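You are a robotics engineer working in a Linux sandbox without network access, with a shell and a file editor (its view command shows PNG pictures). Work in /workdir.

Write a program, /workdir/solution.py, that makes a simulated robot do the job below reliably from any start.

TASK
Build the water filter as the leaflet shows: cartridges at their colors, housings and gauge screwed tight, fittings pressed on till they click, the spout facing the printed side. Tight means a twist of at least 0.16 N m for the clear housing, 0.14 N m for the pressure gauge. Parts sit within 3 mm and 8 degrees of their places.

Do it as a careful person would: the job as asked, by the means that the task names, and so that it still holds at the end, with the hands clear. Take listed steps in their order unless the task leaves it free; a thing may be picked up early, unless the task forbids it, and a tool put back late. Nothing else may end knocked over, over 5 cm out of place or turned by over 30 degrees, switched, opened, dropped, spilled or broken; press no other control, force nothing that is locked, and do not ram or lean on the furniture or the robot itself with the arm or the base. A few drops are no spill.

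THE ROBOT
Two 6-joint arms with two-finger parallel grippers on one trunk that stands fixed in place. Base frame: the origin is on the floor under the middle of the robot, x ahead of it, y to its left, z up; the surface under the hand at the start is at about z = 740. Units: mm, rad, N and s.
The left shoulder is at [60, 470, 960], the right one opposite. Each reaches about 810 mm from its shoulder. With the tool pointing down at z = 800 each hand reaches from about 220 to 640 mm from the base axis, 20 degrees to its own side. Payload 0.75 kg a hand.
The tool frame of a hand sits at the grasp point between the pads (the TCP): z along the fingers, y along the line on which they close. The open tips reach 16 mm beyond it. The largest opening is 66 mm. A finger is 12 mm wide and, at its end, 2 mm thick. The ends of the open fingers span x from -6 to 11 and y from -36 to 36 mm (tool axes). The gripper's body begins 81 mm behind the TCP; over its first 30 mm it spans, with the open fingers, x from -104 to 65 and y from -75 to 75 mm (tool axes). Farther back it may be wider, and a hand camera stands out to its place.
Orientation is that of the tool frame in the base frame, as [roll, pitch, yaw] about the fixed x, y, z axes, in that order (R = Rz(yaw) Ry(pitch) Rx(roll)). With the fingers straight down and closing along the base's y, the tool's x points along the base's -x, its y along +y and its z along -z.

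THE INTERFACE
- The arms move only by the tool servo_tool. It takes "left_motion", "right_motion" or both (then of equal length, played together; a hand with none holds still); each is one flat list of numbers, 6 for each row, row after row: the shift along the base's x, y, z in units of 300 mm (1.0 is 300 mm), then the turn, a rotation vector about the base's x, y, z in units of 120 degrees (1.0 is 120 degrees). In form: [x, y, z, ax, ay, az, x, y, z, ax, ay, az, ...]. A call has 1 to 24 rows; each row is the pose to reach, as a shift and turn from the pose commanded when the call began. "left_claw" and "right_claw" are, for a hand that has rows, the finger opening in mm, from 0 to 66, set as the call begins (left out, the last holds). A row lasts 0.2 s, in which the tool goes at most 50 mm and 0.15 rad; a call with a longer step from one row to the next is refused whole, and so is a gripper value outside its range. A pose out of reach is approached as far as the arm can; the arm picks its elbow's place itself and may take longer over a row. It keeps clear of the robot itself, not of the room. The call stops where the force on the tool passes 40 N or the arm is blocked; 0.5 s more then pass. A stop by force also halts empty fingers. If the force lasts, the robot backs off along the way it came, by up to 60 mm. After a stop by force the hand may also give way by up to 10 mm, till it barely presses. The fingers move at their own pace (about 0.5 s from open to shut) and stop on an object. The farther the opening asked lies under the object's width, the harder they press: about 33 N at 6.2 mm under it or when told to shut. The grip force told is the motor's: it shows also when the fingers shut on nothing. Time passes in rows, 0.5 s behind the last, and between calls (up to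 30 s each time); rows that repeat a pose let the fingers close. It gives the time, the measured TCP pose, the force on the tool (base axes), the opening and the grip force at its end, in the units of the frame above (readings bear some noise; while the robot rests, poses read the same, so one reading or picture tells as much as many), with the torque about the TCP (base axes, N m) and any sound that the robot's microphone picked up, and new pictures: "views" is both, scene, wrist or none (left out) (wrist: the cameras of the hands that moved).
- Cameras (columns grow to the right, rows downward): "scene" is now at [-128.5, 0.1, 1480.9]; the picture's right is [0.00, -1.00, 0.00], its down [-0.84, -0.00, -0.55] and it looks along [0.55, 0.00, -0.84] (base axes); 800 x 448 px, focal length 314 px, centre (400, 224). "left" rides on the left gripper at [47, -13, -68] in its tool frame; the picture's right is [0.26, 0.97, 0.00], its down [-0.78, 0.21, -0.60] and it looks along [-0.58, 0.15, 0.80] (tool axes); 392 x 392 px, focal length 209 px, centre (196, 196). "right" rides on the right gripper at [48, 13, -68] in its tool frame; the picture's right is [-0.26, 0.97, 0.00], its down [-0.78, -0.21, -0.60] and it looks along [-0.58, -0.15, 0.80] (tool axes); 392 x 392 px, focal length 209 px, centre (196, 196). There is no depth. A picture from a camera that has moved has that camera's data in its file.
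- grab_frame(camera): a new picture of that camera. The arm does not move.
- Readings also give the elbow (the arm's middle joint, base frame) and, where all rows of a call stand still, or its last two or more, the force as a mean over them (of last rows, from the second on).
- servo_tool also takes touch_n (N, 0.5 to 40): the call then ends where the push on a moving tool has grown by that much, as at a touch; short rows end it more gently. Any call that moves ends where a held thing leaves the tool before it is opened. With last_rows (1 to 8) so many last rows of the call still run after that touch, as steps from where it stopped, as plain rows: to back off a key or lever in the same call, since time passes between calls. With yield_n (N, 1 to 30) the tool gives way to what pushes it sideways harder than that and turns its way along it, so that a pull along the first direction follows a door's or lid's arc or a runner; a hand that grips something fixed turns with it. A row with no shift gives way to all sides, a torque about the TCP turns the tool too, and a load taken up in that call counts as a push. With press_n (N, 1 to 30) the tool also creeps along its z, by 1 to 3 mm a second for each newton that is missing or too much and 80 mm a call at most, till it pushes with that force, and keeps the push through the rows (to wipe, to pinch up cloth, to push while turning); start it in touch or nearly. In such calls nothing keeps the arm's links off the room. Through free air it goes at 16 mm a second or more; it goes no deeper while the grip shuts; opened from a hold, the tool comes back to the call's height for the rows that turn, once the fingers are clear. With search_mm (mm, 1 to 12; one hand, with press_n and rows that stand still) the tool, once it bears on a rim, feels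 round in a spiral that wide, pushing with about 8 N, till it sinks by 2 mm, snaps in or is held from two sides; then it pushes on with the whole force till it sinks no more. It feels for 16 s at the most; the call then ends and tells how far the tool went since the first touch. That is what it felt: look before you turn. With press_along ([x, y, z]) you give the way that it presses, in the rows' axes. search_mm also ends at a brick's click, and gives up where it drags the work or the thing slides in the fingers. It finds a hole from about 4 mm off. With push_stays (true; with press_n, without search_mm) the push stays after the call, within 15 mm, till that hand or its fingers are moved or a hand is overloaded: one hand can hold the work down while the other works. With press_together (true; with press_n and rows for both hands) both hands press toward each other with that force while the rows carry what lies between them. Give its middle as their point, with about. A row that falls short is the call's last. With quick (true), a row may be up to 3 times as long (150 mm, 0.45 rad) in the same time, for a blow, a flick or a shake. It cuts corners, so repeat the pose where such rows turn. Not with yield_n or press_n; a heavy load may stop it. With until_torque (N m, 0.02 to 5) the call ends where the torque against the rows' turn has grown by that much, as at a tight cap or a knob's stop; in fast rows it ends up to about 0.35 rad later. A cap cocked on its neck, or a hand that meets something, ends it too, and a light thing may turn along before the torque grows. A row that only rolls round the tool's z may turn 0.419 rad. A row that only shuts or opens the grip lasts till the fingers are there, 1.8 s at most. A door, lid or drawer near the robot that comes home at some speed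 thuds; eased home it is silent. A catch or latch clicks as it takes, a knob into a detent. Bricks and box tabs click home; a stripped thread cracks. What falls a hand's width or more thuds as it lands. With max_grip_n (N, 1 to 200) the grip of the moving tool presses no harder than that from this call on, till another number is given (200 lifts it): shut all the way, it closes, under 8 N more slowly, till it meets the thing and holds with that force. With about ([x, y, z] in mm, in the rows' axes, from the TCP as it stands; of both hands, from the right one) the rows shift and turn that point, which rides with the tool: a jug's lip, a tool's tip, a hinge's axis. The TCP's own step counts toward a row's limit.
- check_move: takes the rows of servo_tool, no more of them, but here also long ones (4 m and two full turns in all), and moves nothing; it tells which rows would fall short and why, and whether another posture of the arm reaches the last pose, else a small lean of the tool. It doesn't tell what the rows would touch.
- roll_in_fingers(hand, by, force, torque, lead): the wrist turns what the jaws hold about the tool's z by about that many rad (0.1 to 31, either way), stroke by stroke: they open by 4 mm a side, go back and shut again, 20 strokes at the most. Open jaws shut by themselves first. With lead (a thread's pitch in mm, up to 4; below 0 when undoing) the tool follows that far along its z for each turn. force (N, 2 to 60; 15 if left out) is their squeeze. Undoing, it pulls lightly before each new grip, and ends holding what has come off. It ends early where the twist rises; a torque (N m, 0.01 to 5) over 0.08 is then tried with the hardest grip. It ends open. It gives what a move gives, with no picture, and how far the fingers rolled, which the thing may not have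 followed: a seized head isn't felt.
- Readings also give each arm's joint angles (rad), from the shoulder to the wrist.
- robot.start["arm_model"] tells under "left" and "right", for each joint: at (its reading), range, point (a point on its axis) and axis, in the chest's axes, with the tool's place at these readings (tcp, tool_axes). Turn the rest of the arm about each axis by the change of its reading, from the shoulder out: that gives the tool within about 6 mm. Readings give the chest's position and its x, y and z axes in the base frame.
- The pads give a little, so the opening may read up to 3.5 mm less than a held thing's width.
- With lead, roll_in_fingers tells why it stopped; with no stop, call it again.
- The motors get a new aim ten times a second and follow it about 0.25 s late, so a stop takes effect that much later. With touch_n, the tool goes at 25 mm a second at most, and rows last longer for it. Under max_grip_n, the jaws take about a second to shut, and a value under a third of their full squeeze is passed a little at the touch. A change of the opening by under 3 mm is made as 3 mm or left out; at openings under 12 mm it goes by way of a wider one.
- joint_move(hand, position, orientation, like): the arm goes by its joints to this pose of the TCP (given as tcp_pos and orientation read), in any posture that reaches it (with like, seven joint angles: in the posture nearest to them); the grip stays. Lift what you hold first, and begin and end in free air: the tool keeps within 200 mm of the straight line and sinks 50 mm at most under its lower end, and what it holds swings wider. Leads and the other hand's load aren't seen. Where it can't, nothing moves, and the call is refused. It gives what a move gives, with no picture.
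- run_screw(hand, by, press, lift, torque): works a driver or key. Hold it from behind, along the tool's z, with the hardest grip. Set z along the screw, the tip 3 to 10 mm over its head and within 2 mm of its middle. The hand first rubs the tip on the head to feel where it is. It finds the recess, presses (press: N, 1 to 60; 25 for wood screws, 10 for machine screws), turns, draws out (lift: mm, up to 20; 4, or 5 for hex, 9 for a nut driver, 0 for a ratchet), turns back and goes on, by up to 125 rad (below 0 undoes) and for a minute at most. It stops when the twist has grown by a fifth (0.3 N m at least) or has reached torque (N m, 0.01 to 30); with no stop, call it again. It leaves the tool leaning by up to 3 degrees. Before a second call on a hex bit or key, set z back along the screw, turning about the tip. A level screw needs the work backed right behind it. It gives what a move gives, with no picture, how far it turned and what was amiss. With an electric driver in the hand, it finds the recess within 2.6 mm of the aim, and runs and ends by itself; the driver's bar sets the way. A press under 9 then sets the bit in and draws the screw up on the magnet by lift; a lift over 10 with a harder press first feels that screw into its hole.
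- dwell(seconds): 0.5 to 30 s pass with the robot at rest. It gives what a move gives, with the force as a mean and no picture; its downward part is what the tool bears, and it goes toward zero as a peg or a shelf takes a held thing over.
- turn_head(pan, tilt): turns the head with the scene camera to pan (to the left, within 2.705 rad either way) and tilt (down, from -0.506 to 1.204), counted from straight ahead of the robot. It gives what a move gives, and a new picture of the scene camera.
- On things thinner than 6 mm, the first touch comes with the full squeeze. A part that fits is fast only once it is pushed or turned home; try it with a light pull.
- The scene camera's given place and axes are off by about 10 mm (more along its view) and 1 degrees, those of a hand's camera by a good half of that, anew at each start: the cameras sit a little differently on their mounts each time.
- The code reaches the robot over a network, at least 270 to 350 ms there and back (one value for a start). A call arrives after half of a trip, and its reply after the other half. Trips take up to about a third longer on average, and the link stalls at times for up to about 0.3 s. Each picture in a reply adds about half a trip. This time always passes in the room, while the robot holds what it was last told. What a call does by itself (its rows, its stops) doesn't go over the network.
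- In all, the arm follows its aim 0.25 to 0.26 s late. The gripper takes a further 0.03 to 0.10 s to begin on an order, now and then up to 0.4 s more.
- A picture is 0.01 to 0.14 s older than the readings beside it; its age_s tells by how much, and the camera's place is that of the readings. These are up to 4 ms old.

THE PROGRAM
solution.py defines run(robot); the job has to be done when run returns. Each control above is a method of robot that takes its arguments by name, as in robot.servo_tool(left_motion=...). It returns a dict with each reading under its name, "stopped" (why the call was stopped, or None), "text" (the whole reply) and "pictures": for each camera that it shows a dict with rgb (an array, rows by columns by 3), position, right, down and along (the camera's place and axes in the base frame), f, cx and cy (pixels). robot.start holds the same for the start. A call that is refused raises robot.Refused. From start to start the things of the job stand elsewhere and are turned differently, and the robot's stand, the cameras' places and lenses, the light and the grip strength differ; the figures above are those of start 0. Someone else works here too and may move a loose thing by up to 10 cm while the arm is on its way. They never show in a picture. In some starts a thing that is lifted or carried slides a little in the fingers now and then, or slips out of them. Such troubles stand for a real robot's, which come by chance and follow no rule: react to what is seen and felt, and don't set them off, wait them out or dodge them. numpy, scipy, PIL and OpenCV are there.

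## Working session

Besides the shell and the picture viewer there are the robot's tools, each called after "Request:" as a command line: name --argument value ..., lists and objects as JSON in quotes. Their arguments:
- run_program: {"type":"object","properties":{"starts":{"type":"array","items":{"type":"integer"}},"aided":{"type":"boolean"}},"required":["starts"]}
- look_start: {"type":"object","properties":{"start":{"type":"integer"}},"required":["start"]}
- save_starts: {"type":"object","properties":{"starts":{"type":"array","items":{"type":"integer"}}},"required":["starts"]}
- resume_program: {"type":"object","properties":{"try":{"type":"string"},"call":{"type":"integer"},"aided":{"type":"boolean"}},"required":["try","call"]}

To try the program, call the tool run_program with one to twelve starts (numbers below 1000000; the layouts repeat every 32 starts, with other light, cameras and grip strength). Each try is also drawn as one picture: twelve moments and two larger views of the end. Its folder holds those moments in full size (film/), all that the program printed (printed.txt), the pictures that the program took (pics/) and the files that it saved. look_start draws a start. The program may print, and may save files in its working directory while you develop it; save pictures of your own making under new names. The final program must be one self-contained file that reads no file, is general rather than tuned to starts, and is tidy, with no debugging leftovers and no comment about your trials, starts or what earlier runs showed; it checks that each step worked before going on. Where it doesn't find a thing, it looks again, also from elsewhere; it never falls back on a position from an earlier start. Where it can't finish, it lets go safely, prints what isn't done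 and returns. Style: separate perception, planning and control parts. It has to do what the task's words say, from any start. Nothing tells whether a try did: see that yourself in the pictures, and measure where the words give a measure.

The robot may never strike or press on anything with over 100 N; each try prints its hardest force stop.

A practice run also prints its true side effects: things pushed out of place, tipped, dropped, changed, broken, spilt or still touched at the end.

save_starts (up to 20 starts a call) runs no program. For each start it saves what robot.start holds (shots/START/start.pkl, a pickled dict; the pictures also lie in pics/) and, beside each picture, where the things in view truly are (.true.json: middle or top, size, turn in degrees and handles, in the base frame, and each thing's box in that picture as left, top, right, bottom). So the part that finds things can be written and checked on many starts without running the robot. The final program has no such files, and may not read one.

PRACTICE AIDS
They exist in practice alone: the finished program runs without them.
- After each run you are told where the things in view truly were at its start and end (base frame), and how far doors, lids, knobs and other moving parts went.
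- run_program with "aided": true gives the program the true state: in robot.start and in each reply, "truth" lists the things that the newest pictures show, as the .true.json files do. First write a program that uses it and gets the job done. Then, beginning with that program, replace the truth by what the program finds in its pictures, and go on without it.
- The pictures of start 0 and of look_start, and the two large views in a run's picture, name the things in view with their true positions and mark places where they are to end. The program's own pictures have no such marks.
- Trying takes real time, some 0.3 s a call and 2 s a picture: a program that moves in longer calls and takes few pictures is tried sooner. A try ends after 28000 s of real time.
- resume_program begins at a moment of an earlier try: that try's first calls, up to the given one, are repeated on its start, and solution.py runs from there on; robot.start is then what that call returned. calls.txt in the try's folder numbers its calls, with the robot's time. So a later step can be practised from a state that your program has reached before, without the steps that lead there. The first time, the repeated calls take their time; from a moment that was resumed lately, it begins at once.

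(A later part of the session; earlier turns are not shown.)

```bash
cd /workdir && cat src/40_control.py; cat x_only.py; cat t96.py; cat dbg.txt
```

```text
# ========================================================================================= control

class Mishap(Exception):
    """A step did not go as it should."""


class Overload(Mishap):
    """The robot stopped at its force limit; in a stretched arm, friction makes up most of that force."""


TROUBLES = Mishap, ValueError, RuntimeError, cv2.error


class Link:
    """The connection to the robot, its newest reading, and whether a click was heard."""

    def __init__(self, robot):
        self.robot, self.reading, self.clicked = robot, robot.start, False

    def call(self, control, **arguments):
        try:
            self.reading = getattr(self.robot, control)(**arguments)
        except self.robot.Refused as refusal:
            raise Mishap(f'{control} was refused: {refusal}')
        self.clicked |= any(word in str(self.reading.get('heard', '')) for word in ('snap', 'click'))
        return self.reading

    def overview(self):
        return self.call('turn_head', pan=0.0, tilt=0.87)


STIFFNESS = np.array([43, 265, 227, 10.4, 37.1, 10.4])
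EVERY_JOINT = np.ones(6)


class Arm:
    """One soft arm. A joint moves only once its command is beyond the edge of a band of friction around it.

    Poses are true tool poses; `point` is the point of the tool frame that has to be exact.
    """

    def __init__(self, link, hand, calibration):
        self.link, self.hand, self.calibration = link, hand, calibration
        self.bias, self.drag = np.zeros((2, 6)), 5.0
        self.resync()

    def read(self, name):
        return self.link.reading[f'{self.hand}_{name}']

    @property
    def q(self):
        return joint_reading(self.link.reading, self.hand)

    @property
    def tool(self):
        return self.calibration.tool(self.hand, self.q)

    @property
    def width(self):
        return self.read('gripper_width')

    def posture(self, T):
        q = self.calibration.joints(self.hand, T)
        if not ((q > JOINT_LOW) & (q < JOINT_HIGH)).all():
            raise Mishap('a pose is out of reach')
        return q

    def error(self, T, point):
        tool = self.tool
        return np.r_[carry(T, point) - carry(tool, point), rotation_vector(T @ inverse(tool))]

    def edge(self, q, direction):
        """How far the commands lead the joints when these just slide in the given directions (0: rest mid-band)."""
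        weight = gravity_torques(q)
        middle = weight * (0, -0.16, -0.09, -0.56, -0.3, 0) + (0, -0.17, 0, 0, 0, 0)
        half = np.array([0.16, 0.5 + 0.08 * abs(weight[1]), 0.44, 0.15, 0.22, 0.21])
        return (middle + direction * half) * DEG + self.bias[0] * (1 - direction) / 2 + self.bias[1] * (1 + direction) / 2

    def bearing(self):
        """The upward force on the tool, from the torque of the shoulder, less that joint's friction on the way down."""
        axes, origins, frames = joint_axes(self.q)
        return -axes[1] @ np.cross(origins[3], self.read('ft_force')) / length(frames[-1][:2, 3]) - self.drag

    # ---- commands

    def resync(self):
        """Makes the robot's commanded pose a known one, at which the arm rests."""
        self.command = self.q + self.edge(self.q, 0 * EVERY_JOINT)
        T = SHOULDER[self.hand] @ forward(self.command)
        self.link.call('joint_move', hand=self.hand, position=T[:3, 3].tolist(),
                       orientation=Rotation.from_matrix(T[:3, :3]).as_euler('xyz').tolist(),
                       like=np.insert(self.command * JOINT_SIGN[self.hand], 2, 0).tolist())

    @staticmethod
    def subdivide(commands):
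        """The rows that lead through the commands without a step that is too long."""
        rows = []
        for start, end in zip(commands, commands[1:]):
            most_turn, count = (0.4 if np.allclose(start[:5], end[:5], 0, 1e-9) else 0.14), 1
            while True:
                poses = forward(np.linspace(start, end, count + 1))
                steps = np.array([between(A, B) for A, B in zip(poses, poses[1:])])
                excess = max(length(steps[:, :3]).max() / 45, length(steps[:, 3:]).max() / most_turn,
                             np.abs(end - start).max() / count / 0.4)
                if excess <= 1:
                    break
                count = int(count * excess) + 1
            rows += list(np.linspace(start, end, count + 1)[1:])
        return rows

    def send(self, commands, claw=None, **options):
        """Plays joint commands. False if a torque limit ended them."""
        rows = self.subdivide([self.command, *commands])
        if claw is not None:
            options[self.hand + '_claw'] = float(claw)
        while rows:
            count, start = len(rows) if len(rows) <= 24 else 18, forward(self.command)
            motion = [np.r_[(T - start)[:3, 3] / 300, rotation_vector(T @ inverse(start)) / (120 * DEG)]
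                      for T in forward(rows[:count])]
            reading = self.link.call('servo_tool', **{self.hand + '_motion': np.ravel(motion).tolist()}, **options)
            self.command, rows = rows[count - 1], rows[count:]
            if reading['stopped'] or 'out of reach' in reading['text']:
                miss = between(forward(self.command), forward(self.q))
                self.resync()
                if 'the torque grew' in str(reading['stopped']):
                    return False
                if 'passed its limit' in str(reading['stopped']):
                    raise Overload(reading['stopped'])
                if reading['stopped'] or length(miss[:3]) > 20 or length(miss[3:]) > 0.2:
                    raise Mishap(reading['stopped'] or 'a pose is out of reach')
        return True

    def follow(self, postures, **options):
        """Goes through free air by way of these postures, and learns about friction from where it ends."""
        start = self.q
        steps = np.diff([start, *postures], axis=0)
        commands = [q + self.edge(q, (step / max(0.04 * np.abs(step).max(), 0.02 * DEG)).clip(-1, 1))
                    for q, step in zip(postures, steps)]
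        self.send(commands + commands[-1:], **options)
        last, direction = steps[-1], np.sign(steps[-1])
        miss = self.command - self.q - self.edge(self.q, direction)
        sliding = np.abs(last) > max(0.15 * DEG, 0.04 * np.abs(last).max())
        for joint in np.flatnonzero(sliding & (np.abs(miss) < 0.6 * DEG)):
            self.bias[int(last[joint] > 0), joint] += 0.15 * miss[joint]
        self.bias = self.bias.clip(-0.35 * DEG, 0.35 * DEG)
        if last[1] > 0.2 * DEG and self.q[1] - start[1] > DEG:
            self.drag += 0.3 * self.bearing()

    def line(self, T, step=12.0, **options):
        start = self.tool
        change = between(start, T)
        count = int(max(length(change[:3]) / step, length(change[3:]) / 0.12)) + 1
        self.follow([self.posture(blend(start, T, share)) for share in np.linspace(0, 1, count + 1)[1:]], **options)

    def relax(self):
        self.send([self.q + self.edge(self.q, 0 * EVERY_JOINT)])

    def photograph(self):
        self.send([self.command], views='wrist')
        return self.link.reading

    def grip(self, force):
        self.send([self.command] * (4 if force > 100 else 8 if force > 8 else 14), claw=0, max_grip_n=force)

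    def open(self, opening):
        self.send([self.command] * 3, claw=opening, max_grip_n=200)

    def roll(self, angle, pace, **options):
        count = int(abs(angle) / pace) + 1
        return self.send(self.command + np.outer(np.linspace(0, angle, count + 1)[1:], np.eye(6)[5]), **options)

    def strain(self, q, force, point):
        """The command at which the tool, standing at q, presses with the force.

        The elbow rests mid-band, as its friction would read as a large force.
        """
        lead = jacobian(q, point)[:3].T @ force / 1000 / STIFFNESS
        return q + self.edge(q, (lead / (0.3 * DEG)).clip(-1, 1) * (1, 1, 0, 1, 1, 1)) + lead

    def twisting(self):
        """The torque (N m) with which the wrist's last joint pulls beyond its friction."""
        return STIFFNESS[5] * (self.command - self.q - self.edge(self.q, EVERY_JOINT))[5]

    # ---- fine motion

    def correction(self, J, wanted, reluctance, joints):
        """The joint motion that gives the wanted one, preferring joints that are about to slide, and the lead it needs."""
        q, count = self.q, len(joints)
        lead = self.command - q
        slack = np.r_[(self.edge(q, EVERY_JOINT) - lead)[joints], (lead - self.edge(q, -EVERY_JOINT))[joints]].clip(0)
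        penalty = np.diag(1 / np.tile(reluctance, 2) / DEG + slack / (0.37 * DEG) ** 2)
        both = nnls(np.vstack([np.hstack([J, -J]), penalty]), np.r_[wanted, np.zeros(2 * count)], maxiter=500)[0]
        motion = both[:count] - both[count:]
        lead = np.where(motion > 0, slack[:count], -slack[count:]) * np.where(np.abs(motion) > 0.3 * DEG, 1, 0.7)
        return np.where(np.abs(motion) > 0.02 * DEG, 0.8 * motion + lead, 0)

    def nudge(self, T, point):
        weights = 1 / np.array([0.3, 0.3, 0.7, 0.5 * DEG, 0.5 * DEG, 0.7 * DEG])
        self.send([self.command + self.correction(jacobian(self.q, point) * weights[:, None], self.error(T, point) * weights,
                                                  np.full(6, 1.5), np.arange(6))])

    def settle(self, T, point, tolerance=0.7, tries=8):
        for _ in range(tries):
            if length(self.error(T, point) / (1, 1, 2, 1.7 * DEG, 1.7 * DEG, 2.5 * DEG)) < tolerance:
                break
            self.nudge(T, point)

    def glide(self, T, point, step=3.0, limit=4.0):
        """Creeps straight down to T until it meets something; gives the height that is left."""
        left = -self.error(T, point)[2]
        for _ in range(12 + int(left)):
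            if left < 0.6:
                break
            self.nudge(raised(T, max(0, left - step)), point)
            before, left = left, -self.error(T, point)[2]
            if before - left < 0.3 * min(step, before) and self.bearing() > limit:
                break
        return left

    def line_up(self, T, point):
        """Sets all joints but the shoulder so that the shoulder alone will bring the tool down to T."""
        weights, others = 1 / np.array([0.2, 0.2, 0.6 * DEG, 0.6 * DEG, DEG]), np.array([0, 2, 3, 4, 5])
        for _ in range(14):
            q = self.q
            resting = (q + self.edge(q, 0 * EVERY_JOINT))[2]
            for _ in range(3):
                q[1] += (carry(T, point) - carry(self.calibration.tool(self.hand, q), point))[2] / jacobian(q, point)[2, 1]
            tool, J, command = self.calibration.tool(self.hand, q), jacobian(q, point), self.command.copy()
            error = np.r_[(carry(T, point) - carry(tool, point))[:2], rotation_vector(T @ inverse(tool))]
            if length(error[:2]) > 0.4 or length(error[2:4]) > 1.2 * DEG:
                J = np.delete(J - np.outer(J[:, 1], J[2] / J[2, 1]), 2, 0)[:, others]
                command[others] += self.correction(J * weights[:, None], error * weights, (0.7, 0.4, 1.5, 1.5, 1.5), others)
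            elif abs(command[2] - resting) < 0.15 * DEG:
                break
            if command[2] == self.command[2]:
                command[2] = resting
            self.send([command])

    def sink(self, T, point, step=2.0, limit=4.0):
        """Lowers the tool by the shoulder alone to the height of T, until it meets something; gives the height left."""
        left = -self.error(T, point)[2]
        for _ in range(30):
            if left < 0.5:
                break
            q, command = self.q, self.command.copy()
            command[1] = max(command[1], (q + self.edge(q, EVERY_JOINT))[1] - 0.1 * DEG)
            command[1] -= min(left, step) / jacobian(q, point)[2, 1]
            self.send([command])
            before, left = left, -self.error(T, point)[2]
            if before - left < 0.3 * min(step, before) and self.bearing() > limit:
                break
        return left

    def enter(self, T, point, depth, limit):
        """Passes through T, exactly just below it, and goes on down by `depth`; gives the depth that is left."""
        self.line(raised(T, 5), 5)
        self.line_up(raised(T, -1), point)
        return self.sink(raised(T, -depth), point, limit=limit)

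    def haul(self, poses):
        """Pulls something heavy along the tool poses, taking most of its weight off the table meanwhile."""
        start, lift, stops = self.tool, jacobian(self.q, PAD)[:3].T @ (0, 0, 5) / 1000 / STIFFNESS, 0
        lead = lift
        for T in raised(np.array([start, start, *poses, poses[-1]]), 2):
            q = self.posture(T)
            command = q + self.edge(q, ((q - self.q) / (0.3 * DEG)).clip(-1, 1)) + lead
            try:
                self.send(np.linspace(self.command, command, 4 + int(abs(q - self.q)[2] / (0.7 * DEG)))[1:])
                lead = (lead + 0.5 * (q - self.q)).clip(-HAUL_TORQUES / STIFFNESS, HAUL_TORQUES / STIFFNESS)
            except Overload:
                lead, stops = lift, stops + 1
                if stops > 3:
                    raise
        self.line(poses[-1])


HAUL_TORQUES = np.array([5, 4, 3, 1.5, 2, 1])

ONLY = [SPOUT]
def SETUP(job):
    adv = job.advance
    job.places[-1].pressed = True
    job.advance = lambda place: place.kind not in ONLY or adv(place)
from dv import *
import re
def C(d): return {int(l.split()[0]):(l.split()[1],np.array(l.split()[2:],float)) for l in open(d+'/c.txt')}
for d in sorted(sum((glob.glob('runs/'+r+'_*') for r in sys.argv[2:]),[])):
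    L=open(d+'/t.txt').read().split('\n'); c=C(d); step=''; prev=None
    for l in L:
        if l.startswith('STEP'): step=l.split('  ')[0][5:]; prev=None
        if any(k in l for k in ('enter left','gripped','held p','glide left')) and '[' in l and l.endswith('s]'): prev=l
        if l.startswith('    press') and prev and sys.argv[1] in step+(' F' if 'part' in step and 'enter left' in prev else ' G'):
            n1,pn=map(int,re.search(r'\[(\d+) p(\d+) \d+s\]$',l).groups()); n0=int(re.search(r'\[(\d+) p\d+ \d+s\]$',prev)[1])
            o,st=pickle.load(open(d+'/p%03d.pkl'%pn,'rb')); W=restore(st); h='left' if c[n1][0]=='l' else 'right'
            if 'enter' not in prev:
                # first call of the press: where the shoulder's lead jumps
                k=n1
                while k-1 in c and k-1>n0 and (c[k-1][1][1]-c[k-1][1][7])<(c[k][1][1]-c[k][1][7])+.05 and c[k-1][1][14]>7: k-=1
                n0=k-1
            if n0 not in c: continue
            T0=W.calibration.tool(h,c[n0][1][6:12]*DEG); f=T0[:3,2]*(1,1,0); f/=length(f); R=np.array([f,np.cross((0,0,1),f),(0,0,1)])
            s=''
            for n in range(n0+1,n1+1):
                if n in c:
                    T=W.calibration.tool(h,c[n][1][6:12]*DEG); e=R@(carry(T,FINGERTIP)-carry(T0,FINGERTIP)); s+=' %.0f,%.0f/%.0f'%(e[0],e[1],c[n][1][14])
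            print(d[5:8],d.split('start')[1],step[:6],l.split()[1][0],'L%d'%(lean(T0)/DEG),c[n0][1][7:11].round().astype(int),s)


# ---------------- DEBUG TAIL
import pickle as _pk, time as _tm, traceback as _tb, os as _os, builtins as _bi
np.set_printoptions(precision=1, suppress=True, linewidth=200)
_OUT = None
def wrapped(angle): return (angle + np.pi) % (2 * np.pi) - np.pi
def say(*a): _bi.print(*a, file=_OUT, flush=True)
_NAMES = {'blue cap': 'blue centering cap', 'spout': 'chrome spout'}
_S = dict(job=None, n=0, truth=[], pic=0, t0=0)
def _truth(kind, p):
    T = [t for t in _S['truth'] if t['name'] == _NAMES.get(kind.name, kind.name)]
    return min(T, key=lambda t: length(np.array(t['centre']) - p)) if T else None
def _terr(kind, T):
    c = carry(T, (0, 0, kind.height / 2)); t = _truth(kind, c)
    if t is None or length(np.array(t['centre']) - c) > 60: return 'notruth'
    b = _truth(BASE, c)
    yaw = ' Tyaw %.0f' % ((t['yaw'] - b['yaw'] + 180) % 360 - 180) if b and not kind.round else ''
    return 'est-true %s tilt %s/%.0f' % (c - t['centre'] - _S.get('off', 0), t.get('tilt'), np.arccos(np.clip(T[2, 2], -1, 1)) / DEG) + yaw
def _wrap(cls, name, after=None, before=None):
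    f = getattr(cls, name)
    def g(*a, **k):
        if before: before(*a, **k)
        r = f(*a, **k)
        if after: after(r, *a, **k)
        return r
    setattr(cls, name, staticmethod(g) if isinstance(cls.__dict__[name], staticmethod) else g)
def _state():
    w = _S['job'].world; c = w.calibration
    return dict(cal=(c.state.copy(), c.covariance.copy(), c.mounts), table=w.table.pose, leaflet=w.leaflet.pose, base=w.base.pose,
                parts=[(t.pose, t.rest, t.doubt, None if t.mount is None else t.mount.copy()) for t in w.parts], wood=dict(w.wood), tumbled=w.tumbled)
def _call(r, link, control, **k):
    _S['n'] += 1
    if r.get('truth'): _S['truth'] = r['truth']
    if r.get('heard'): say('      heard', r['heard'])
    if r.get('stopped'): say('      STOP', r['stopped'][:90])
    if 'out of reach' in r['text']: say('      REACH', [l for l in r['text'].split('\n') if 'out of reach' in l])
    if r.get('pictures') and _S['job']:
        _S['pic'] += 1; _pk.dump((r, _state()), open('p%03d.pkl' % _S['pic'], 'wb'))
_wrap(Link, 'call', _call)
def _sent(r, a, *x, **k):
    with open('c.txt', 'a') as f: _bi.print(_S['n'], a.hand[0], *(a.command / DEG).round(3), *(a.q / DEG).round(3), *a.read('ft_force'), *a.read('wrist_torque'), a.width, file=f)
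_wrap(Arm, 'send', _sent)
def _at(): return '[%d p%d %.0fs]' % (_S['n'], _S['pic'], _tm.time() - _S['t0'])
def _fs(f): return 'FAIL' if f is None else 'share %.2f n%d' % (f.share, f.points)
_wrap(World, 'refine', lambda r, w, v, t, rad: say('    refine p%d' % _S['pic'], t.kind.name, 'r%.0f' % rad, 'ok' if r else 'FAIL', _fs(max(_S['fits'], key=lambda f: f.share)), t.spot[:2, 3], 'rest', t.rest, _terr(t.kind, t.pose)), lambda *a: _S.update(fits=[]))
_wrap(World, 'measure', lambda r, w, v, t, *c: say('    measure p%d' % _S['pic'], t.kind.name, 'ok' if r else 'FAIL', _fs(max(_S['fits'], key=lambda f: f.points * (1 - .45 / max(f.share, .01)))), '%s %s' % (between(_S['mp'], t.pose) / np.repeat((1, DEG), 3), _terr(t.kind, t.pose))), lambda w, v, t, *c: _S.update(mp=t.pose, fits=[]))
_wrap(World, 'sits', lambda r, w, v, p: say('    sits', r, _at()))
_wrap(World, 'askew', lambda r, w, v, t, *a: say('    askew p%d' % _S['pic'], t.kind.name, _fs(r), '' if r.pose is None else '%s %s' % (carry(r.pose, t.kind.middle), _terr(t.kind, r.pose))))
_wrap(World, 'identify', lambda r, w, v, t, *a: say('    identify', t.kind.name, r, t.rest, _at()))
_wrap(Job, 'take_stock', lambda r, j: j.world.missing() and say('  STOCK missing', [t.kind.name for t in j.world.missing()], _at()))
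_wrap(World, 'measure_held', lambda r, w, v, t, c: say('    held p%d' % _S['pic'], t.kind.name, _fs(r), '' if r is None else '%s %s' % (between(t.pose, r.pose) / np.repeat((1, DEG), 3), _terr(t.kind, r.pose))))
def _ob(w, *a, **k): _S['b'] = w.calibration.base
def _oa(r, w, v, *a, **k):
    t = _truth(BASE, w.base.pose[:3, 3]); b = w.base.pose
    if r and t and length(v.camera[:3, 3] - b[:3, 3]) < 500: _S['off'] = np.r_[b[:2, 3] - t['centre'][:2], 0]
    if not _S.get('quiet'): say('    base p%d' % _S['pic'], _fs(_S.get('fit')) if r else 'FAIL ' + _fs(_S.get('fit')), 'moved', between(_S['b'], b)[[0, 1, 5]] / (1, 1, DEG), '' if t is None else 'est-true %s %.1f' % (b[:2, 3] - t['centre'][:2], wrapped(heading(b) - t['yaw'] * DEG) / DEG))
_wrap(World, 'observe_base', _oa, _ob)
_fo = fit_outline
def fit_outline(*a, **k): _S['fit'] = _fo(*a, **k); _S['fits'] = _S.get('fits', [])[-40:] + [_S['fit']]; return _S['fit']
_wrap(World, 'calibrate', lambda r, *a: (_S.update(quiet=0), say('  calibrated', r, _at())), lambda *a: _S.update(quiet=1))
def _db(w, *a): _S['miss'] = w.missing()
_wrap(World, 'discover', lambda r, w, *a: _S['miss'] and say('    discover p%d' % _S['pic'], [(t.kind.name, None if t.pose is None else t.spot[:2, 3].round().tolist()) for t in _S['miss']] if len(_S['miss']) < 9 else [t.kind.name for t in w.missing()]), _db)
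def _mv(j, t, m):
    T = t.pose @ m.turn @ m.grasp.tool
    say('  pick', t.kind.name, m.hand, 'cost %.1f' % m.cost, 'grasp', grasps_of(t.kind).index(m.grasp), 'w', m.grasp.width, 'lean %.0f>%.0f' % (lean(T) / DEG, lean(m.target @ m.grasp.tool) / DEG), 'to', m.target[:2, 3], 'rest', m.rest, _at())
_wrap(Job, 'pick', None, _mv)
_wrap(Job, 'close_on', lambda r, j, a, T, g: say('    gripped w %.1f err' % a.width, a.error(T, PAD) / np.repeat((1, DEG), 3), 'q', (a.q / DEG).round(), _at()))
def _snap(j, p):
    say('STEP', p, 'part' if p.part else '', 'seen' * int(p.seen), 'fixed' * int(p.fixed), _at())
    _pk.dump((_state(), [(None if q.part is None else j.world.parts.index(q.part), q.fixed, q.seen) for q in j.places], {h: (a.command, a.bias, a.drag) for h, a in j.arms.items()}), open('s%d.pkl' % _S['n'], 'wb'))
_wrap(Job, 'advance', None, _snap)
_wrap(Job, 'drag', lambda r, j, way, h, g: say('    dragged', between(way[-1], j.world.base.pose) / np.repeat((1, DEG), 3), _at()), lambda j, way, h, g: say('  drag', h, way[0][:2, 3], way[-1][:2, 3], 'turn %.0f' % (wrapped(heading(way[-1]) - heading(way[0])) / DEG), 'lean %.0f' % (lean(g.tool) / DEG), _at()))
_wrap(Arm, 'enter', lambda r, a, T, p, *d: say('    enter left %.1f' % r, a.error(T, p) / np.repeat((1, DEG), 3), 'F %.1f' % a.bearing(), 'q', (a.q / DEG).round(), _at()))
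_wrap(Arm, 'glide', lambda r, a, T, p, *x: say('    glide left %.1f' % r, a.error(T, p) / np.repeat((1, DEG), 3), 'F %.1f' % a.bearing(), _at()))
_wrap(Job, 'press', lambda r, j, a, *x: say('    press', j.link.clicked, 'dz %.1f F %.1f' % (a.tool[2, 3] - _S['z'], a.bearing()), 'ft', a.read('ft_force'), _at()), lambda j, a, *x: _S.update(z=a.tool[2, 3]))
_wrap(Job, 'tighten', lambda r, a: say('    tighten', r, 'tw %.2f' % a.twisting(), 'M', a.read('wrist_torque')[2], 'turn %.1f' % ((a.q[5] - _S['z']) / DEG), 'total %.2f' % (_S.pop('roll', 0) / 2 / np.pi), _at()), lambda a: _S.update(z=a.q[5]))
_wrap(Arm, 'roll', lambda r, a, ang, *x, **k: k and _S.update(roll=_S.get('roll', 0) + a.q[5] - _S['q6']), lambda a, *x, **k: _S.update(q6=a.q[5]))
def print(*a):
    say('!!', *a, _at()); _bi.print(*a)
    if isinstance(a[-1], Exception) and not isinstance(a[-1], Mishap): say(_tb.format_exc()); _bi.print('EXCEPTION')
def run(robot):
    global _OUT
    _OUT = open('t.txt', 'w'); _S['t0'] = _tm.time()
    try:
        job = _S['job'] = MAKE(robot)
        SETUP(job)
        job.run()
    except Exception:
        say(_tb.format_exc()); _bi.print('CRASH')
def SETUP(job): pass

def MAKE(robot): return Job(robot)
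def _resumed(robot, file):
    d = _pk.load(open('/workdir/runs/' + file, 'rb'))
    st = d[1] if '/p' in file else d[0]
    W = World.__new__(World); c = W.calibration = Calibration.__new__(Calibration); c.state, c.covariance, c.mounts = st['cal']
    W.table = Thing(TABLE, st['table']); W.leaflet = Thing(LEAFLET, st['leaflet']); W.base = Thing(BASE, st['base']); W.refuted = []; W.wood = st['wood']; W.tumbled = st.get('tumbled', False)
    W.parts = [Thing(k, *p) for k, p in zip(PARTS, st['parts'])]
    init = World.__init__; World.__init__ = lambda self, start: self.__dict__.update(W.__dict__)
    job = Job(robot); World.__init__ = init
    if '/s' in file:
        for p, (i, *f) in zip(job.places, d[1]): p.part, p.fixed, p.seen = None if i is None else job.world.parts[i], bool(f[0] and p.fixing), f[-1]
        for h, a in job.arms.items(): a.bias, a.drag = d[2][h][1:]
        job.survey = lambda: True
    return job
```

```bash
cd /workdir && ls runs | sed 's/_start.*//' | uniq -c | tail -12; python3 t96.py 'spout F' 042 043 044 045 | cut -c1-220; echo; python3 t96.py 'spout G' 044 045 | cut -c1-220
```

```text
      1 034
     10 035
      1 036
     12 037
     10 038
     12 039
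      2 040
      1 041
     12 042
     12 043
     10 044
     12 045
```

```bash
cd /workdir && cat src/24_world.py; sed -n 118,146p src/32_planner.py
```

```text
UNCONFIRMED = 25.0
WORK_AREA = (500, 50), 700
SLIPS = [(pivot, sag, 0) for sag in (0, 6) for pivot in (0, 6, -6, 14, -14, 24, -24, 36, -36)]
ROLLS = [(0, 0, roll) for roll in (12, -12, 24, -24)]


class World:
    """What is known of the table and the things on it."""

    def __init__(self, start):
        self.calibration = Calibration(start)
        self.table = Thing(TABLE)
        self.leaflet = Thing(LEAFLET)
        self.base = Thing(BASE)
        self.parts = [Thing(kind) for kind in PARTS]
        self.refuted = []
        self.tumbled = False
        self.wood = {}

    def loose(self, kind=None):
        return [thing for thing in self.parts if thing.mount is None and thing.pose is not None and kind in (None, thing.kind)]

    def missing(self, kind=None):
        return [thing for thing in self.parts if thing.pose is None and kind in (None, thing.kind)]

    def doubtful(self):
        return [thing for thing in self.loose() if thing.doubt >= UNCONFIRMED]

    def pieces(self, without=()):
        things = [self.base, self.leaflet, *self.parts]
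        return [piece for thing in things if thing.pose is not None and thing not in without for piece in thing.pieces]

    def lies_on_table(self, points, margin):
        return (np.abs(carry(inverse(self.table.pose), points)[..., :2]) < TABLE.vertices.max(0)[:2] - margin).all(-1)

    def view(self, reading, camera):
        """The picture of a reading, with the camera's true pose and the table's colour in it."""
        picture, screens = reading['pictures'][camera], [(PLATFORM, np.eye(4))]
        if camera in HANDS:
            q = joint_reading(reading, camera)
            screens += [(solid, self.calibration.tool(camera, q)) for solid in finger_solids(reading[camera + '_gripper_width'])]
            view = View(picture, lambda: self.calibration.camera(camera, q), screens)
        else:
            view = View(picture, lambda: self.calibration.scene_camera(picture), screens)
        view.ignore(view.mask(screens, 2))
        top = self.table.pieces if self.table.pose is not None else [(box((350, 700), (-450, 450), (-1, 0), 'wood'), on_table(0, 0))]
        bare = view.mask(top) & ~view.mask(screens + self.pieces(), 4)
        if bare.sum() > 15000 or camera not in self.wood:
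            self.wood[camera] = np.median(view.colours[bare if bare.any() else view.cover > 0], 0)
        view.wood = self.wood[camera]
        return view

    # ---- furniture, base and calibration

    def find_furniture(self, view):
        """Finds the leaflet and the table in an overview."""
        flat = spread((40, 40, 0.1), (0.01, 0.01, 5))
        found = view.search(LEAFLET, (730, 50), 300, yaws=np.arange(-40, 41, 4) * DEG)
        self.leaflet.pose = view.fit(LEAFLET.solids, found[0][2], flat).pose
        self.table.pose = view.fit(TABLE.solids, self.search_table(view), flat, self.leaflet.pieces + view.screens,
                                   reaches=(12, 8, 5, 3)).pose

    @staticmethod
    def search_table(view):
        """The table stands square to the robot. Its sides and its far edge are long steps in colour, with wood between."""
        xs, ys, (depth, width, _) = np.arange(300, 1121, 10), np.arange(-1000, 1001, 10), TABLE.vertices.max(0)
        grid = np.stack(np.broadcast_arrays(xs[:, None], ys, TABLE_Z), -1)
        colours, span = view.sample(view.colours, grid) * EDGE_WEIGHTS, round(width / 5)
        sides = np.r_[0, np.median(length(colours[xs < 850, 2:] - colours[xs < 850, :-2]), 0), 0]
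        wood = np.cumsum(view.sample(view.likeness('wood'), grid)[xs < 850].mean(0)) / span
        k = np.argmax(np.minimum(sides[span:], sides[:-span]) + 2 * (wood[span:] - wood[:-span]))
        ends = np.median(length(colours[4:, k:k + span] - colours[:-4, k:k + span]), 1)
        return on_table(xs[2 + np.argmax(ends * (xs[2:-2] > 820))] - depth, ys[k] + width)

    def move_base(self, shift, turn, spot=None):
        """The base may have moved by about that much (mm, degrees), maybe to a known spot."""
        self.calibration.loosen_base(shift, turn, spot)
        self.base.pose = self.calibration.base
        for thing in self.parts:
            if thing.mount is not None:
                thing.pose = self.base.pose @ thing.mount

    def observe_base(self, view, least_share, **options):
        fit = self.calibration.observe(view, BASE.solids, lambda: inverse(view.locate()) @ self.calibration.base,
                                       spread(0.3, 0.1), least_share, others=self.pieces([self.base]) + view.screens, **options)
        self.move_base(0, 0)
        return fit is not None

    def search_base(self, view, centre, radius, yaws=None):
        """The spot at which the base, with what is built on it, fits the picture best."""
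        mounted = [solid.moved(thing.mount) for thing in self.parts if thing.mount is not None for solid in thing.kind.solids]
        built = Kind(BASE.name, BASE.solids + mounted, round=False)
        spots = [spot @ turn for _, _, spot in view.search(built, centre, radius, yaws=yaws)[:4]
                 for turn in [np.eye(4)] + [rot_z(np.pi)] * (yaws is None)]
        fits = [view.fit(built.solids, spot, spread((10, 10, 3), (1, 1, 4)), view.screens) for spot in spots]
        best = max(fits, key=lambda fit: fit.share, default=None)
        return None if best is None else on_table(*best.pose[:2, 3], heading(best.pose))

    def find_base(self, view):
        """Measures the base where it is believed to be; failing that, searches the picture for it."""
        if self.base.pose is not None:
            self.move_base(1, 0.4)
            if self.observe_base(view, 0.7, tries=3):
                return True
        before = self.calibration.state.copy(), self.calibration.covariance.copy()
        spot = self.search_base(view, (450, 50) if self.base.pose is None else self.base.pose[:2, 3], 200)
        if spot is None:
            return False
        self.move_base(10, 4, spot)
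        if self.observe_base(view, 0.6, tries=3):
            return True
        self.calibration.state, self.calibration.covariance = before
        self.move_base(0, 0)
        return False

    def calibrate(self, overview, readings):
        """Learns the errors of arms and cameras from an overview and each hand's pictures; tells how many were of use."""
        calibration, used = self.calibration, {}
        for rough in (True, False):
            calibration.forget()
            self.observe_base(self.view(overview, 'scene'), 0.6)
            for hand, series in readings.items():
                view = self.view(series[0], hand)
                view.image = np.mean([self.view(reading, hand).image for reading in series], 0)
                calibration.observe(view, finger_solids(series[0][hand + '_gripper_width']),
                                    lambda: inverse(calibration.mount(hand)), spread(0.1, 0.15), 0.6,
                                    reaches=(20, 14, 10, 6, 4, 2.5), tries=12, enough=0.95)
            for hand, series in readings.items():
                used[hand] = 0
                for reading in series:
                    view = self.view(reading, hand)
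                    found = view.search(BASE, self.base.pose[:2, 3], 50,
                                        yaws=heading(self.base.pose) + np.array([-5, 0, 5]) * DEG) if rough else []
                    used[hand] += self.observe_base(view, 0.78, start=found[0][2] if found else None, tries=8,
                                                    reaches=(14, 10, 6, 4, 2.5) if rough else (5, 3, 2))
        return used

    # ---- parts

    def may_lie(self, kind, point):
        """Whether such a part may be at this point: on the table, within reach, not under the leaflet, not disproved."""
        x, y, _ = carry(inverse(self.leaflet.pose), point)
        return (self.lies_on_table(point, 5) and (x < 15 or abs(y) > 222)
                and min(length(point[:2] - shoulder[:2, 3]) for shoulder in SHOULDER.values()) < 790
                and not any(kind is other and length(point[:2] - xy) < 25 for other, xy in self.refuted))

    def discover(self, view, centre, radius):
        """Looks for the parts whose places are not known, among the pixels that nothing else explains."""
        cover = view.cover.copy()
        view.ignore(view.mask(self.pieces(), 1))
        for least in (0.62, 0.45, 0.33):
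            for kind in dict.fromkeys(thing.kind for thing in self.missing()):
                for thing in self.missing(kind):
                    found = view.search(kind, centre, radius, None, self.tumbled, lambda point: self.may_lie(kind, point))
                    if not found or found[0][0] < least:
                        break
                    _, thing.rest, spot = found[0]
                    thing.pose, thing.doubt = spot @ kind.rests[thing.rest], UNCONFIRMED
                    view.ignore(view.mask(thing.pieces, 1))
        view.restore(cover)

    def disprove(self, thing):
        """The part is not where it was believed to be."""
        if thing.doubt >= UNCONFIRMED:
            self.refuted.append((thing.kind, thing.spot[:2, 3]))
        thing.pose = None

    def exposure(self, view, thing):
        """The share of the thing that the view should show."""
        points = carry(thing.pose, thing.kind.vertices[::7] * 0.9 + 0.1 * thing.kind.vertices.mean(0))
        pieces = [(solid, view.local(T)) for solid, T in thing.pieces + view.screens + self.pieces([thing])]
        pixels = view.pixel(points)
        return np.mean(view.contains(pixels, 3) & (view.first_hits(pieces, pixels) < len(thing.pieces)))

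    def review(self, view):
        """Checks in an overview that the loose parts are still in their places, and looks for those that are not."""
        gone = [thing for thing in self.loose() if thing.rest is not None and self.exposure(view, thing) > 0.8
                and view.slide(thing.kind, thing.rest, thing.spot, 4)[0] < thing.kind.least_score(thing.rest)
                and self.fit_resting(view, thing, thing.rest, thing.spot).share < thing.kind.least_share + 0.2]
        for thing in gone:
            thing.pose = None
        self.discover(view, *WORK_AREA)

    def inspect(self, view, reach=380):
        """Measures the loose parts that a hand's camera sees well and that are not known as exactly yet."""
        for thing in self.loose():
            distance = length(view.camera[:3, 3] - thing.pose[:3, 3])
            if distance < min(reach, 120 * thing.doubt) and self.exposure(view, thing) > 0.8:
                self.refine(view, thing, thing.doubt)

    def right_end(self, view, thing, T):
        """1 if the end that faces the camera looks as it should with the part at T, -1 if like the other one, else 0."""
        kind, sight = thing.kind, carry(inverse(T), view.camera[:3, 3])
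        if not (self.tumbled and kind.hollow) or abs(sight[2]) < 0.4 * length(sight):
            return 0
        angles, z = np.linspace(0, 2 * np.pi, 16, endpoint=False), kind.solids[0].vertices[:, 2].max() * (sight[2] > 0)
        points = carry(T, [(r * np.cos(a), r * np.sin(a), z) for r in kind.hollow[:2] for a in angles])
        pixels = view.pixel(points)
        pieces = [(solid, view.local(place)) for solid, place in [(kind.solids[0], T)] + self.pieces([thing]) + view.screens]
        seen = (view.contains(pixels) & (view.first_hits(pieces, pixels) == 0)).reshape(2, -1).all(0)
        if seen.sum() < 6:
            return 0
        first, second = view.sample(view.colours, points)[:, 0].reshape(2, -1)
        return 1 if (np.mean((second - first)[seen]) > kind.hollow[2]) == (sight[2] < 0) else -1

    def fit(self, views, thing, solids, expected, covariance, **options):
        others = self.pieces([thing])
        return fit_outline([(view, others + view.screens) for view in views], solids, expected, covariance, **options)

    def fit_resting(self, view, thing, rest, spot):
        """The spot of a thing that rests on the table, by its outline."""
        resting = thing.kind.rests[rest]
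        turns = len(thing.kind.yaws(resting)) > 1
        return self.fit([view], thing, [solid.moved(resting) for solid in thing.kind.look(rest)], spot,
                        spread((5, 5, 0.3), (0.3, 0.3, 12 if turns else 0.01)), tries=2)

    @staticmethod
    def convinces(thing, score, rest, fit):
        """The poorer the colours and the shorter the outline, the plainer it has to be; less will do where nothing moved."""
        kind, unmoved = thing.kind, (np.abs(between(thing.spot, fit.pose)) < np.repeat((2.5, 5 * DEG), 3)).all()
        least = kind.least_share + np.clip(kind.least_score(rest) - score, -0.12, 0.12) + 0.02 * max(0, 20 - fit.points)
        return fit.points >= 12 and fit.share >= max(0.36, least - 0.15 * (unmoved and thing.doubt < UNCONFIRMED))

    def refine(self, view, thing, radius):
        """Finds the thing near where it is believed to be and measures it."""
        if thing.rest is None:
            return self.measure(view, thing, spread(1.5, 3))
        kind, cover = thing.kind, view.cover.copy()
        view.ignore(view.mask([(solid, T) for solid, T in self.pieces([thing])
                               if length(carry(T, solid.vertices.mean(0))[:2] - thing.spot[:2, 3]) > 10], 1))
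        score, spot = view.slide(kind, thing.rest, thing.spot, 4)
        found = [(score, thing.rest, spot)]
        if radius >= UNCONFIRMED:
            found = view.search(kind, thing.spot[:2, 3], radius, tumbled=self.tumbled)[:6]
        found = [item for item in found if item[0] > max(kind.least_score(item[1]), found[0][0] - 0.12)]
        view.restore(cover)
        fits = [(score, rest, self.fit_resting(view, thing, rest, spot))
                for score, rest, spot in found + [(score, thing.rest, thing.spot)]]
        fits = [(score + fit.share - 0.05 * (rest != thing.rest), rest, fit.pose) for score, rest, fit in fits
                if self.convinces(thing, score, rest, fit)]
        if not fits:
            return False
        _, rest, spot = max(fits, key=lambda item: item[0])
        if self.right_end(view, thing, spot @ kind.rests[rest]) < 0:
            rest, spot = (2, 1, 0)[rest], spot @ rot_z(np.pi)
            spot = self.fit_resting(view, thing, rest, spot).pose
        thing.pose, thing.rest = on_table(*spot[:2, 3], heading(spot)) @ kind.rests[rest], rest
        thing.doubt = length(view.camera[:3, 3] - spot[:3, 3]) / 150
        return True

    def askew(self, views, thing, point, seeds=()):
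        """The best fit of a part that lies anyhow near a point or near one of the seed poses."""
        kind, dice = thing.kind, np.random.default_rng(0)
        solids, centred = kind.look(not seeds), pose(*-kind.middle)
        for view in views:
            view.discount(self.pieces([thing]))
        turns = [rot_z(yaw) @ rest for rest in kind.rests for yaw in kind.yaws(rest)[::1 + (kind.height > 50)]]
        turns = [frame(turn[:3, :3], point) for turn in turns] + [pose(*point) @ twist(np.r_[0, 0, 0, turn])
                                                                  for turn in dice.normal(0, 1.3, (40, 3))]
        guesses = [match_in_space(views, solids, turn @ centred, kind.middle, 70) for turn in turns]
        for blur in (18, 12, 7):
            guesses = sorted(guesses, key=lambda item: -item[0])[:8]
            guesses += [match_in_space(views, solids, T @ pose(*kind.middle) @ twist(np.r_[0, 0, 0, turn]) @ centred, kind.middle, 12)
                        for _, T in guesses for turn in dice.normal(0, blur * DEG, (5, 3))]
        for view in views:
            view.restore(view.cover)
        doubt = covariance_at(centred, spread(4, (12, 12, 0.01 if kind.round else 12)))
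        fits = [self.fit(views, thing, solids, T, doubt)
                for T in [T for _, T in sorted(guesses, key=lambda item: -item[0])[:10]] + list(seeds)]
        fits = [fit for fit in fits if carry(fit.pose, kind.vertices)[:, 2].min() > TABLE_Z - 3]
        return max(fits, key=lambda fit: fit.share * min(1, fit.points / 40), default=Fit(None, None, 0.0, 0))

    def identify(self, views, thing, point, seeds=()):
        """Finds a tumbled part near a point: resting on the table if that explains all views, or else askew."""
        kind, resting = thing.kind, 0.0
        if thing.pose is not None and thing.rest is not None and self.refine(views[0], thing, UNCONFIRMED):
            resting = self.fit(views, thing, kind.look(thing.rest), thing.pose, spread(0.7, 0.7)).share
        if resting < kind.least_share + 0.25:
            fit = self.askew(views, thing, point, seeds)
            if fit.points >= 30 and fit.share > max(resting, kind.least_share) + 0.1:
                if resting == 0 or length(carry(fit.pose, kind.middle) - carry(thing.pose, kind.middle)) > 9:
                    wrong = sum(self.right_end(view, thing, fit.pose) for view in views) < 0
                    if wrong:
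                        fit = self.fit(views, thing, kind.solids, kind.flipped(fit.pose), spread((2, 2, 6), (4, 4, 0.01)), tries=6)
                    thing.pose, thing.rest, thing.doubt = fit.pose, None, 3.0
                return True
        return resting >= kind.least_share - 0.1

    def measure(self, view, thing, covariance, turns=(0,)):
        """Measures a part by its outline, trying it at these turns; False if it is not about where expected."""
        fit = max((self.fit([view], thing, thing.kind.solids, thing.pose @ rot_z(turn), covariance, tries=4) for turn in turns),
                  key=lambda fit: fit.points * (1 - 0.45 / max(fit.share, 0.01)))
        if fit.share < thing.kind.least_share or fit.points < 12:
            return False
        thing.pose = fit.pose
        if thing.mount is not None:
            thing.mount = inverse(self.base.pose) @ fit.pose
        return True

    def seat(self, place):
        """Takes the part to be on its seat."""
        place.part.pose, place.part.mount = self.base.pose @ place.seat, place.seat

    def centre_of(self, view, place):
        """The middle of a part that stands upright, with some play, on its post."""
        if view is not None:
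            self.seat(place)
            self.measure(view, place.part, spread((0.6, 0.6, 0.3), (0.1, 0.1, 0.01)))
        return carry(place.part.pose, place.kind.middle)

    def sits(self, view, place):
        """Whether the view shows the part on its seat. A spout that is not pressed on yet may face any way."""
        thing, play = place.part, bool(place.fixing) and not place.fixed
        swivels = play and thing.kind is SPOUT
        self.seat(place)
        if not self.measure(view, thing, spread((0.6, 0.6, 2), (2, 2, 0.01 if thing.kind.round else 8)),
                            np.arange(0, 360, 15 if swivels else 360) * DEG):
            return False
        error = between(place.seat, thing.mount @ rot_z(place.turn_left * swivels))
        low, high = (PLATE_TOP - place.lodge - 4, 5) if play else (-2.5, 2.5)
        return length(error[:2]) < 2.5 and low < error[2] < high and length(error[3:]) < 7.5 * DEG

    def caught(self, views, place):
        """Looks for a part that hangs too high or askew on its place, or lies beside it."""
        seeds = [self.base.pose @ place.mount(z) @ twist(np.r_[0, 0, 0, tilt, 0] * DEG)
                 for z in np.arange(place.entry + 2, place.lodge, -8) for tilt in ((0, 0), (14, 0), (-14, 0), (0, 14), (0, -14))]
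        return self.identify(views, place.part, carry(self.base.pose @ place.seat, place.kind.middle), seeds)

    def measure_held(self, view, thing, pads):
        """The pose of a part in the fingers; that it slid or turned is believed only if that fits clearly better."""
        held, solids = inverse(pads) @ thing.pose, thing.kind.solids
        best = self.fit([view], thing, solids, thing.pose, covariance_at(held, spread((0.8, 0.3, 0.8), (0.5, 0.7, 1))))
        to_beat, points = best.share + 0.1, 0.9 * best.points
        for pivot, sag, roll in SLIPS + ROLLS * (thing.kind is ELBOW):
            if to_beat > 0.97:
                break
            fit = self.fit([view], thing, solids, raised(pads, -sag) @ rot_y(pivot * DEG) @ held @ rot_z(roll * DEG),
                           covariance_at(held, spread((2, 0.3, 2.5), (0.7, 4, 2))), reaches=(12, 8, 5, 3, 2.5))
            if fit.share > to_beat and fit.points > points:
                best, to_beat, points = fit, fit.share + 0.02, 0.9 * fit.points
        return best if best.share >= thing.kind.least_share and best.points >= 12 else None
                if len(states):
                    worth = (costs + (onward if table_rest < kind.usual else by_table)).min((1, 2, 3), keepdims=True)
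                    puts = (costs + worth.clip(0, 30 if clearing else np.inf) + self.REGRASP_COST).reshape(-1, *onward.shape)
                    options.append((puts.min(0), states.reshape(-1, 4, 4)[puts.argmin(0)], table_rest))
                    onward, by_table = np.minimum(onward, puts.min(0)), np.minimum(by_table, puts.min(0))
        totals = picks.min(0) + np.reshape([ends for ends, _, _ in options], (-1, *onward.shape))
        for k, h, g in np.argwhere(np.isfinite(totals))[np.argsort(totals[np.isfinite(totals)])[:20]]:
            _, targets, rest = options[k]
            hand, tool = HANDS[h], grasps[g].tool
            turn = inverse(thing.pose) @ swivelled(thing.pose @ turns[picks[:, h, g].argmin()] @ tool, skew) @ inverse(tool)
            over = raised(targets[h, g], 20 if rest is not None else place.entry - place.release + 15)
            if self.route(hand, *self.calibration.joints(hand, np.array([thing.pose @ turn, over]) @ tool), around,
                          grasps[g].width, carry(inverse(tool), kind.skin)) is not None:
                return Move(hand, grasps[g], turn, targets[h, g], rest, totals[k, h, g])
        return None

    def refuge(self, hand, start, thing, held, opening):
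        """Where a hand can put down the part that it holds: its pose there and its rest; None if nowhere."""
        kind, relief, options = thing.kind, self.relief(thing), []
        for rest, resting in enumerate(kind.rests):
            spots, crowding = self.free_spots(kind, rest, relief)
            states = kind.alike(spots @ resting)
            costs = self.pose_costs(hand, states @ inverse(held), opening, relief) + crowding[:, None]
            costs += 10 * (rest >= kind.usual)
            options += [(costs[k], states[k], rest) for k in zip(*np.nonzero(np.isfinite(costs)))]
        for _, target, rest in sorted(options, key=lambda item: item[0])[:20]:
            goal = self.calibration.joints(hand, raised(target, 20) @ inverse(held))
            if self.route(hand, start, goal, relief, opening, carry(held, kind.skin)) is not None:
                return target, rest
```

```bash
cd /workdir && python3 t96.py ' F' 042 043 044 045 | cut -c1-200; cat t81.py; python3 t81.py 045
```

```text
042 38 green  T L0 [44 72 -2 64]  -0,0/8 -0,0/10 -0,0/13 -0,0/18 -1,0/19 -1,0/19 -1,-0/24 -0,-0/24
042 44 green  T L0 [39 80  0 60]  -0,0/10 -0,-0/10 -0,-0/13 0,-0/16 0,-0/19 0,-0/22 -0,-0/26
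043 33 inlet  T L1 [35 87  0 55]  0,0/10 1,0/12 0,-0/13 -0,0/13 -0,0/20 -0,0/21 -1,0/22
import glob,re,sys
for d in sorted(sum((glob.glob('runs/%s_*'%r) for r in sys.argv[1:]),[])):
    L=open(d+'/t.txt').read().split('\n'); I=[i for i,l in enumerate(L) if l.startswith('STEP spout part')]
    if not I: continue
    out=[];kind=''
    for l in L[I[0]:]:
        if 'measure p' in l and 'spout ok' in l:
            y=l.split(']')[0].split()[-1]; t=l.split('Tyaw')[-1].strip() if 'Tyaw' in l else '?'; out.append('%s(%s)'%(y,t))
        if 'gripped' in l: kind='G'
        if 'enter left' in l: kind='F'
        if 'STOP' in l: out.append('STOP')
        if l.startswith('    press'): out.append('%s%s[%s,%s]'%(kind,'+' if 'True' in l else '-',l.split()[3],l.split()[5]))
    print(d[5:],' '.join(out))
045_start68 0.1(1) G+[-1.2,7.6] 1.8(0)
045_start71 5.1(6) G-[-0.9,13.5] -0.1(1) F+[-1.2,9.4] -1.7(-1)
045_start74 2.2(3) G-[-2.8,16.3] -10.5(-9) -0.3(1) F-[-0.9,9.9] -95.2(0) 31.1(29) -2.1(-1) F+[-1.4,12.1] -3.6(-3)
045_start78 2.1(2) G-[-2.2,12.2] -6.8(-2) 4.9(4) 0.(-3) F+[-1.3,12.3] 4.(3)
045_start83 0.9(2) G+[-1.3,11.1] 1.8(3)
045_start84 7.9(7) -1.8(-1) G-[-0.1,16.2] -3.3(2) 5.4(6) -0.1(?) F+[-1.4,11.6] 0.5(1)
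045_start85 1.7(2) G+[-1.1,10.7] 1.2(1)
045_start87 175.9(3) -26.7(-26) -1.2(0) G-[-0.5,15.0] -7.1(-6) 174.2(0) -29.4(-30) -1.1(0) F+[-1.0,16.8] -2.9(-2)
045_start91 2.5(3) G-[-3.3,16.7] -3.5(-3) -1.4(-1) F-[-1.2,20.0] -1.5(-2) F-[-0.9,12.8] -4.1(-4) -2.1(-1) F-[-5.6,13.1] -5.9(-5) 0.1(0) F-[-1.2,14.4] -0.5(0) F-[-0.8,16.5] -13.4(-11) 2.1(3) F-[-0.5,15.2]Traceback (most recent call last):
  File "/workdir/t96.py", line 11, in <module>
    o,st=pickle.load(open(d+'/p%03d.pkl'%pn,'rb')); W=restore(st); h='left' if c[n1][0]=='l' else 'right'
                                                                               ~^^^^
KeyError: 388
```

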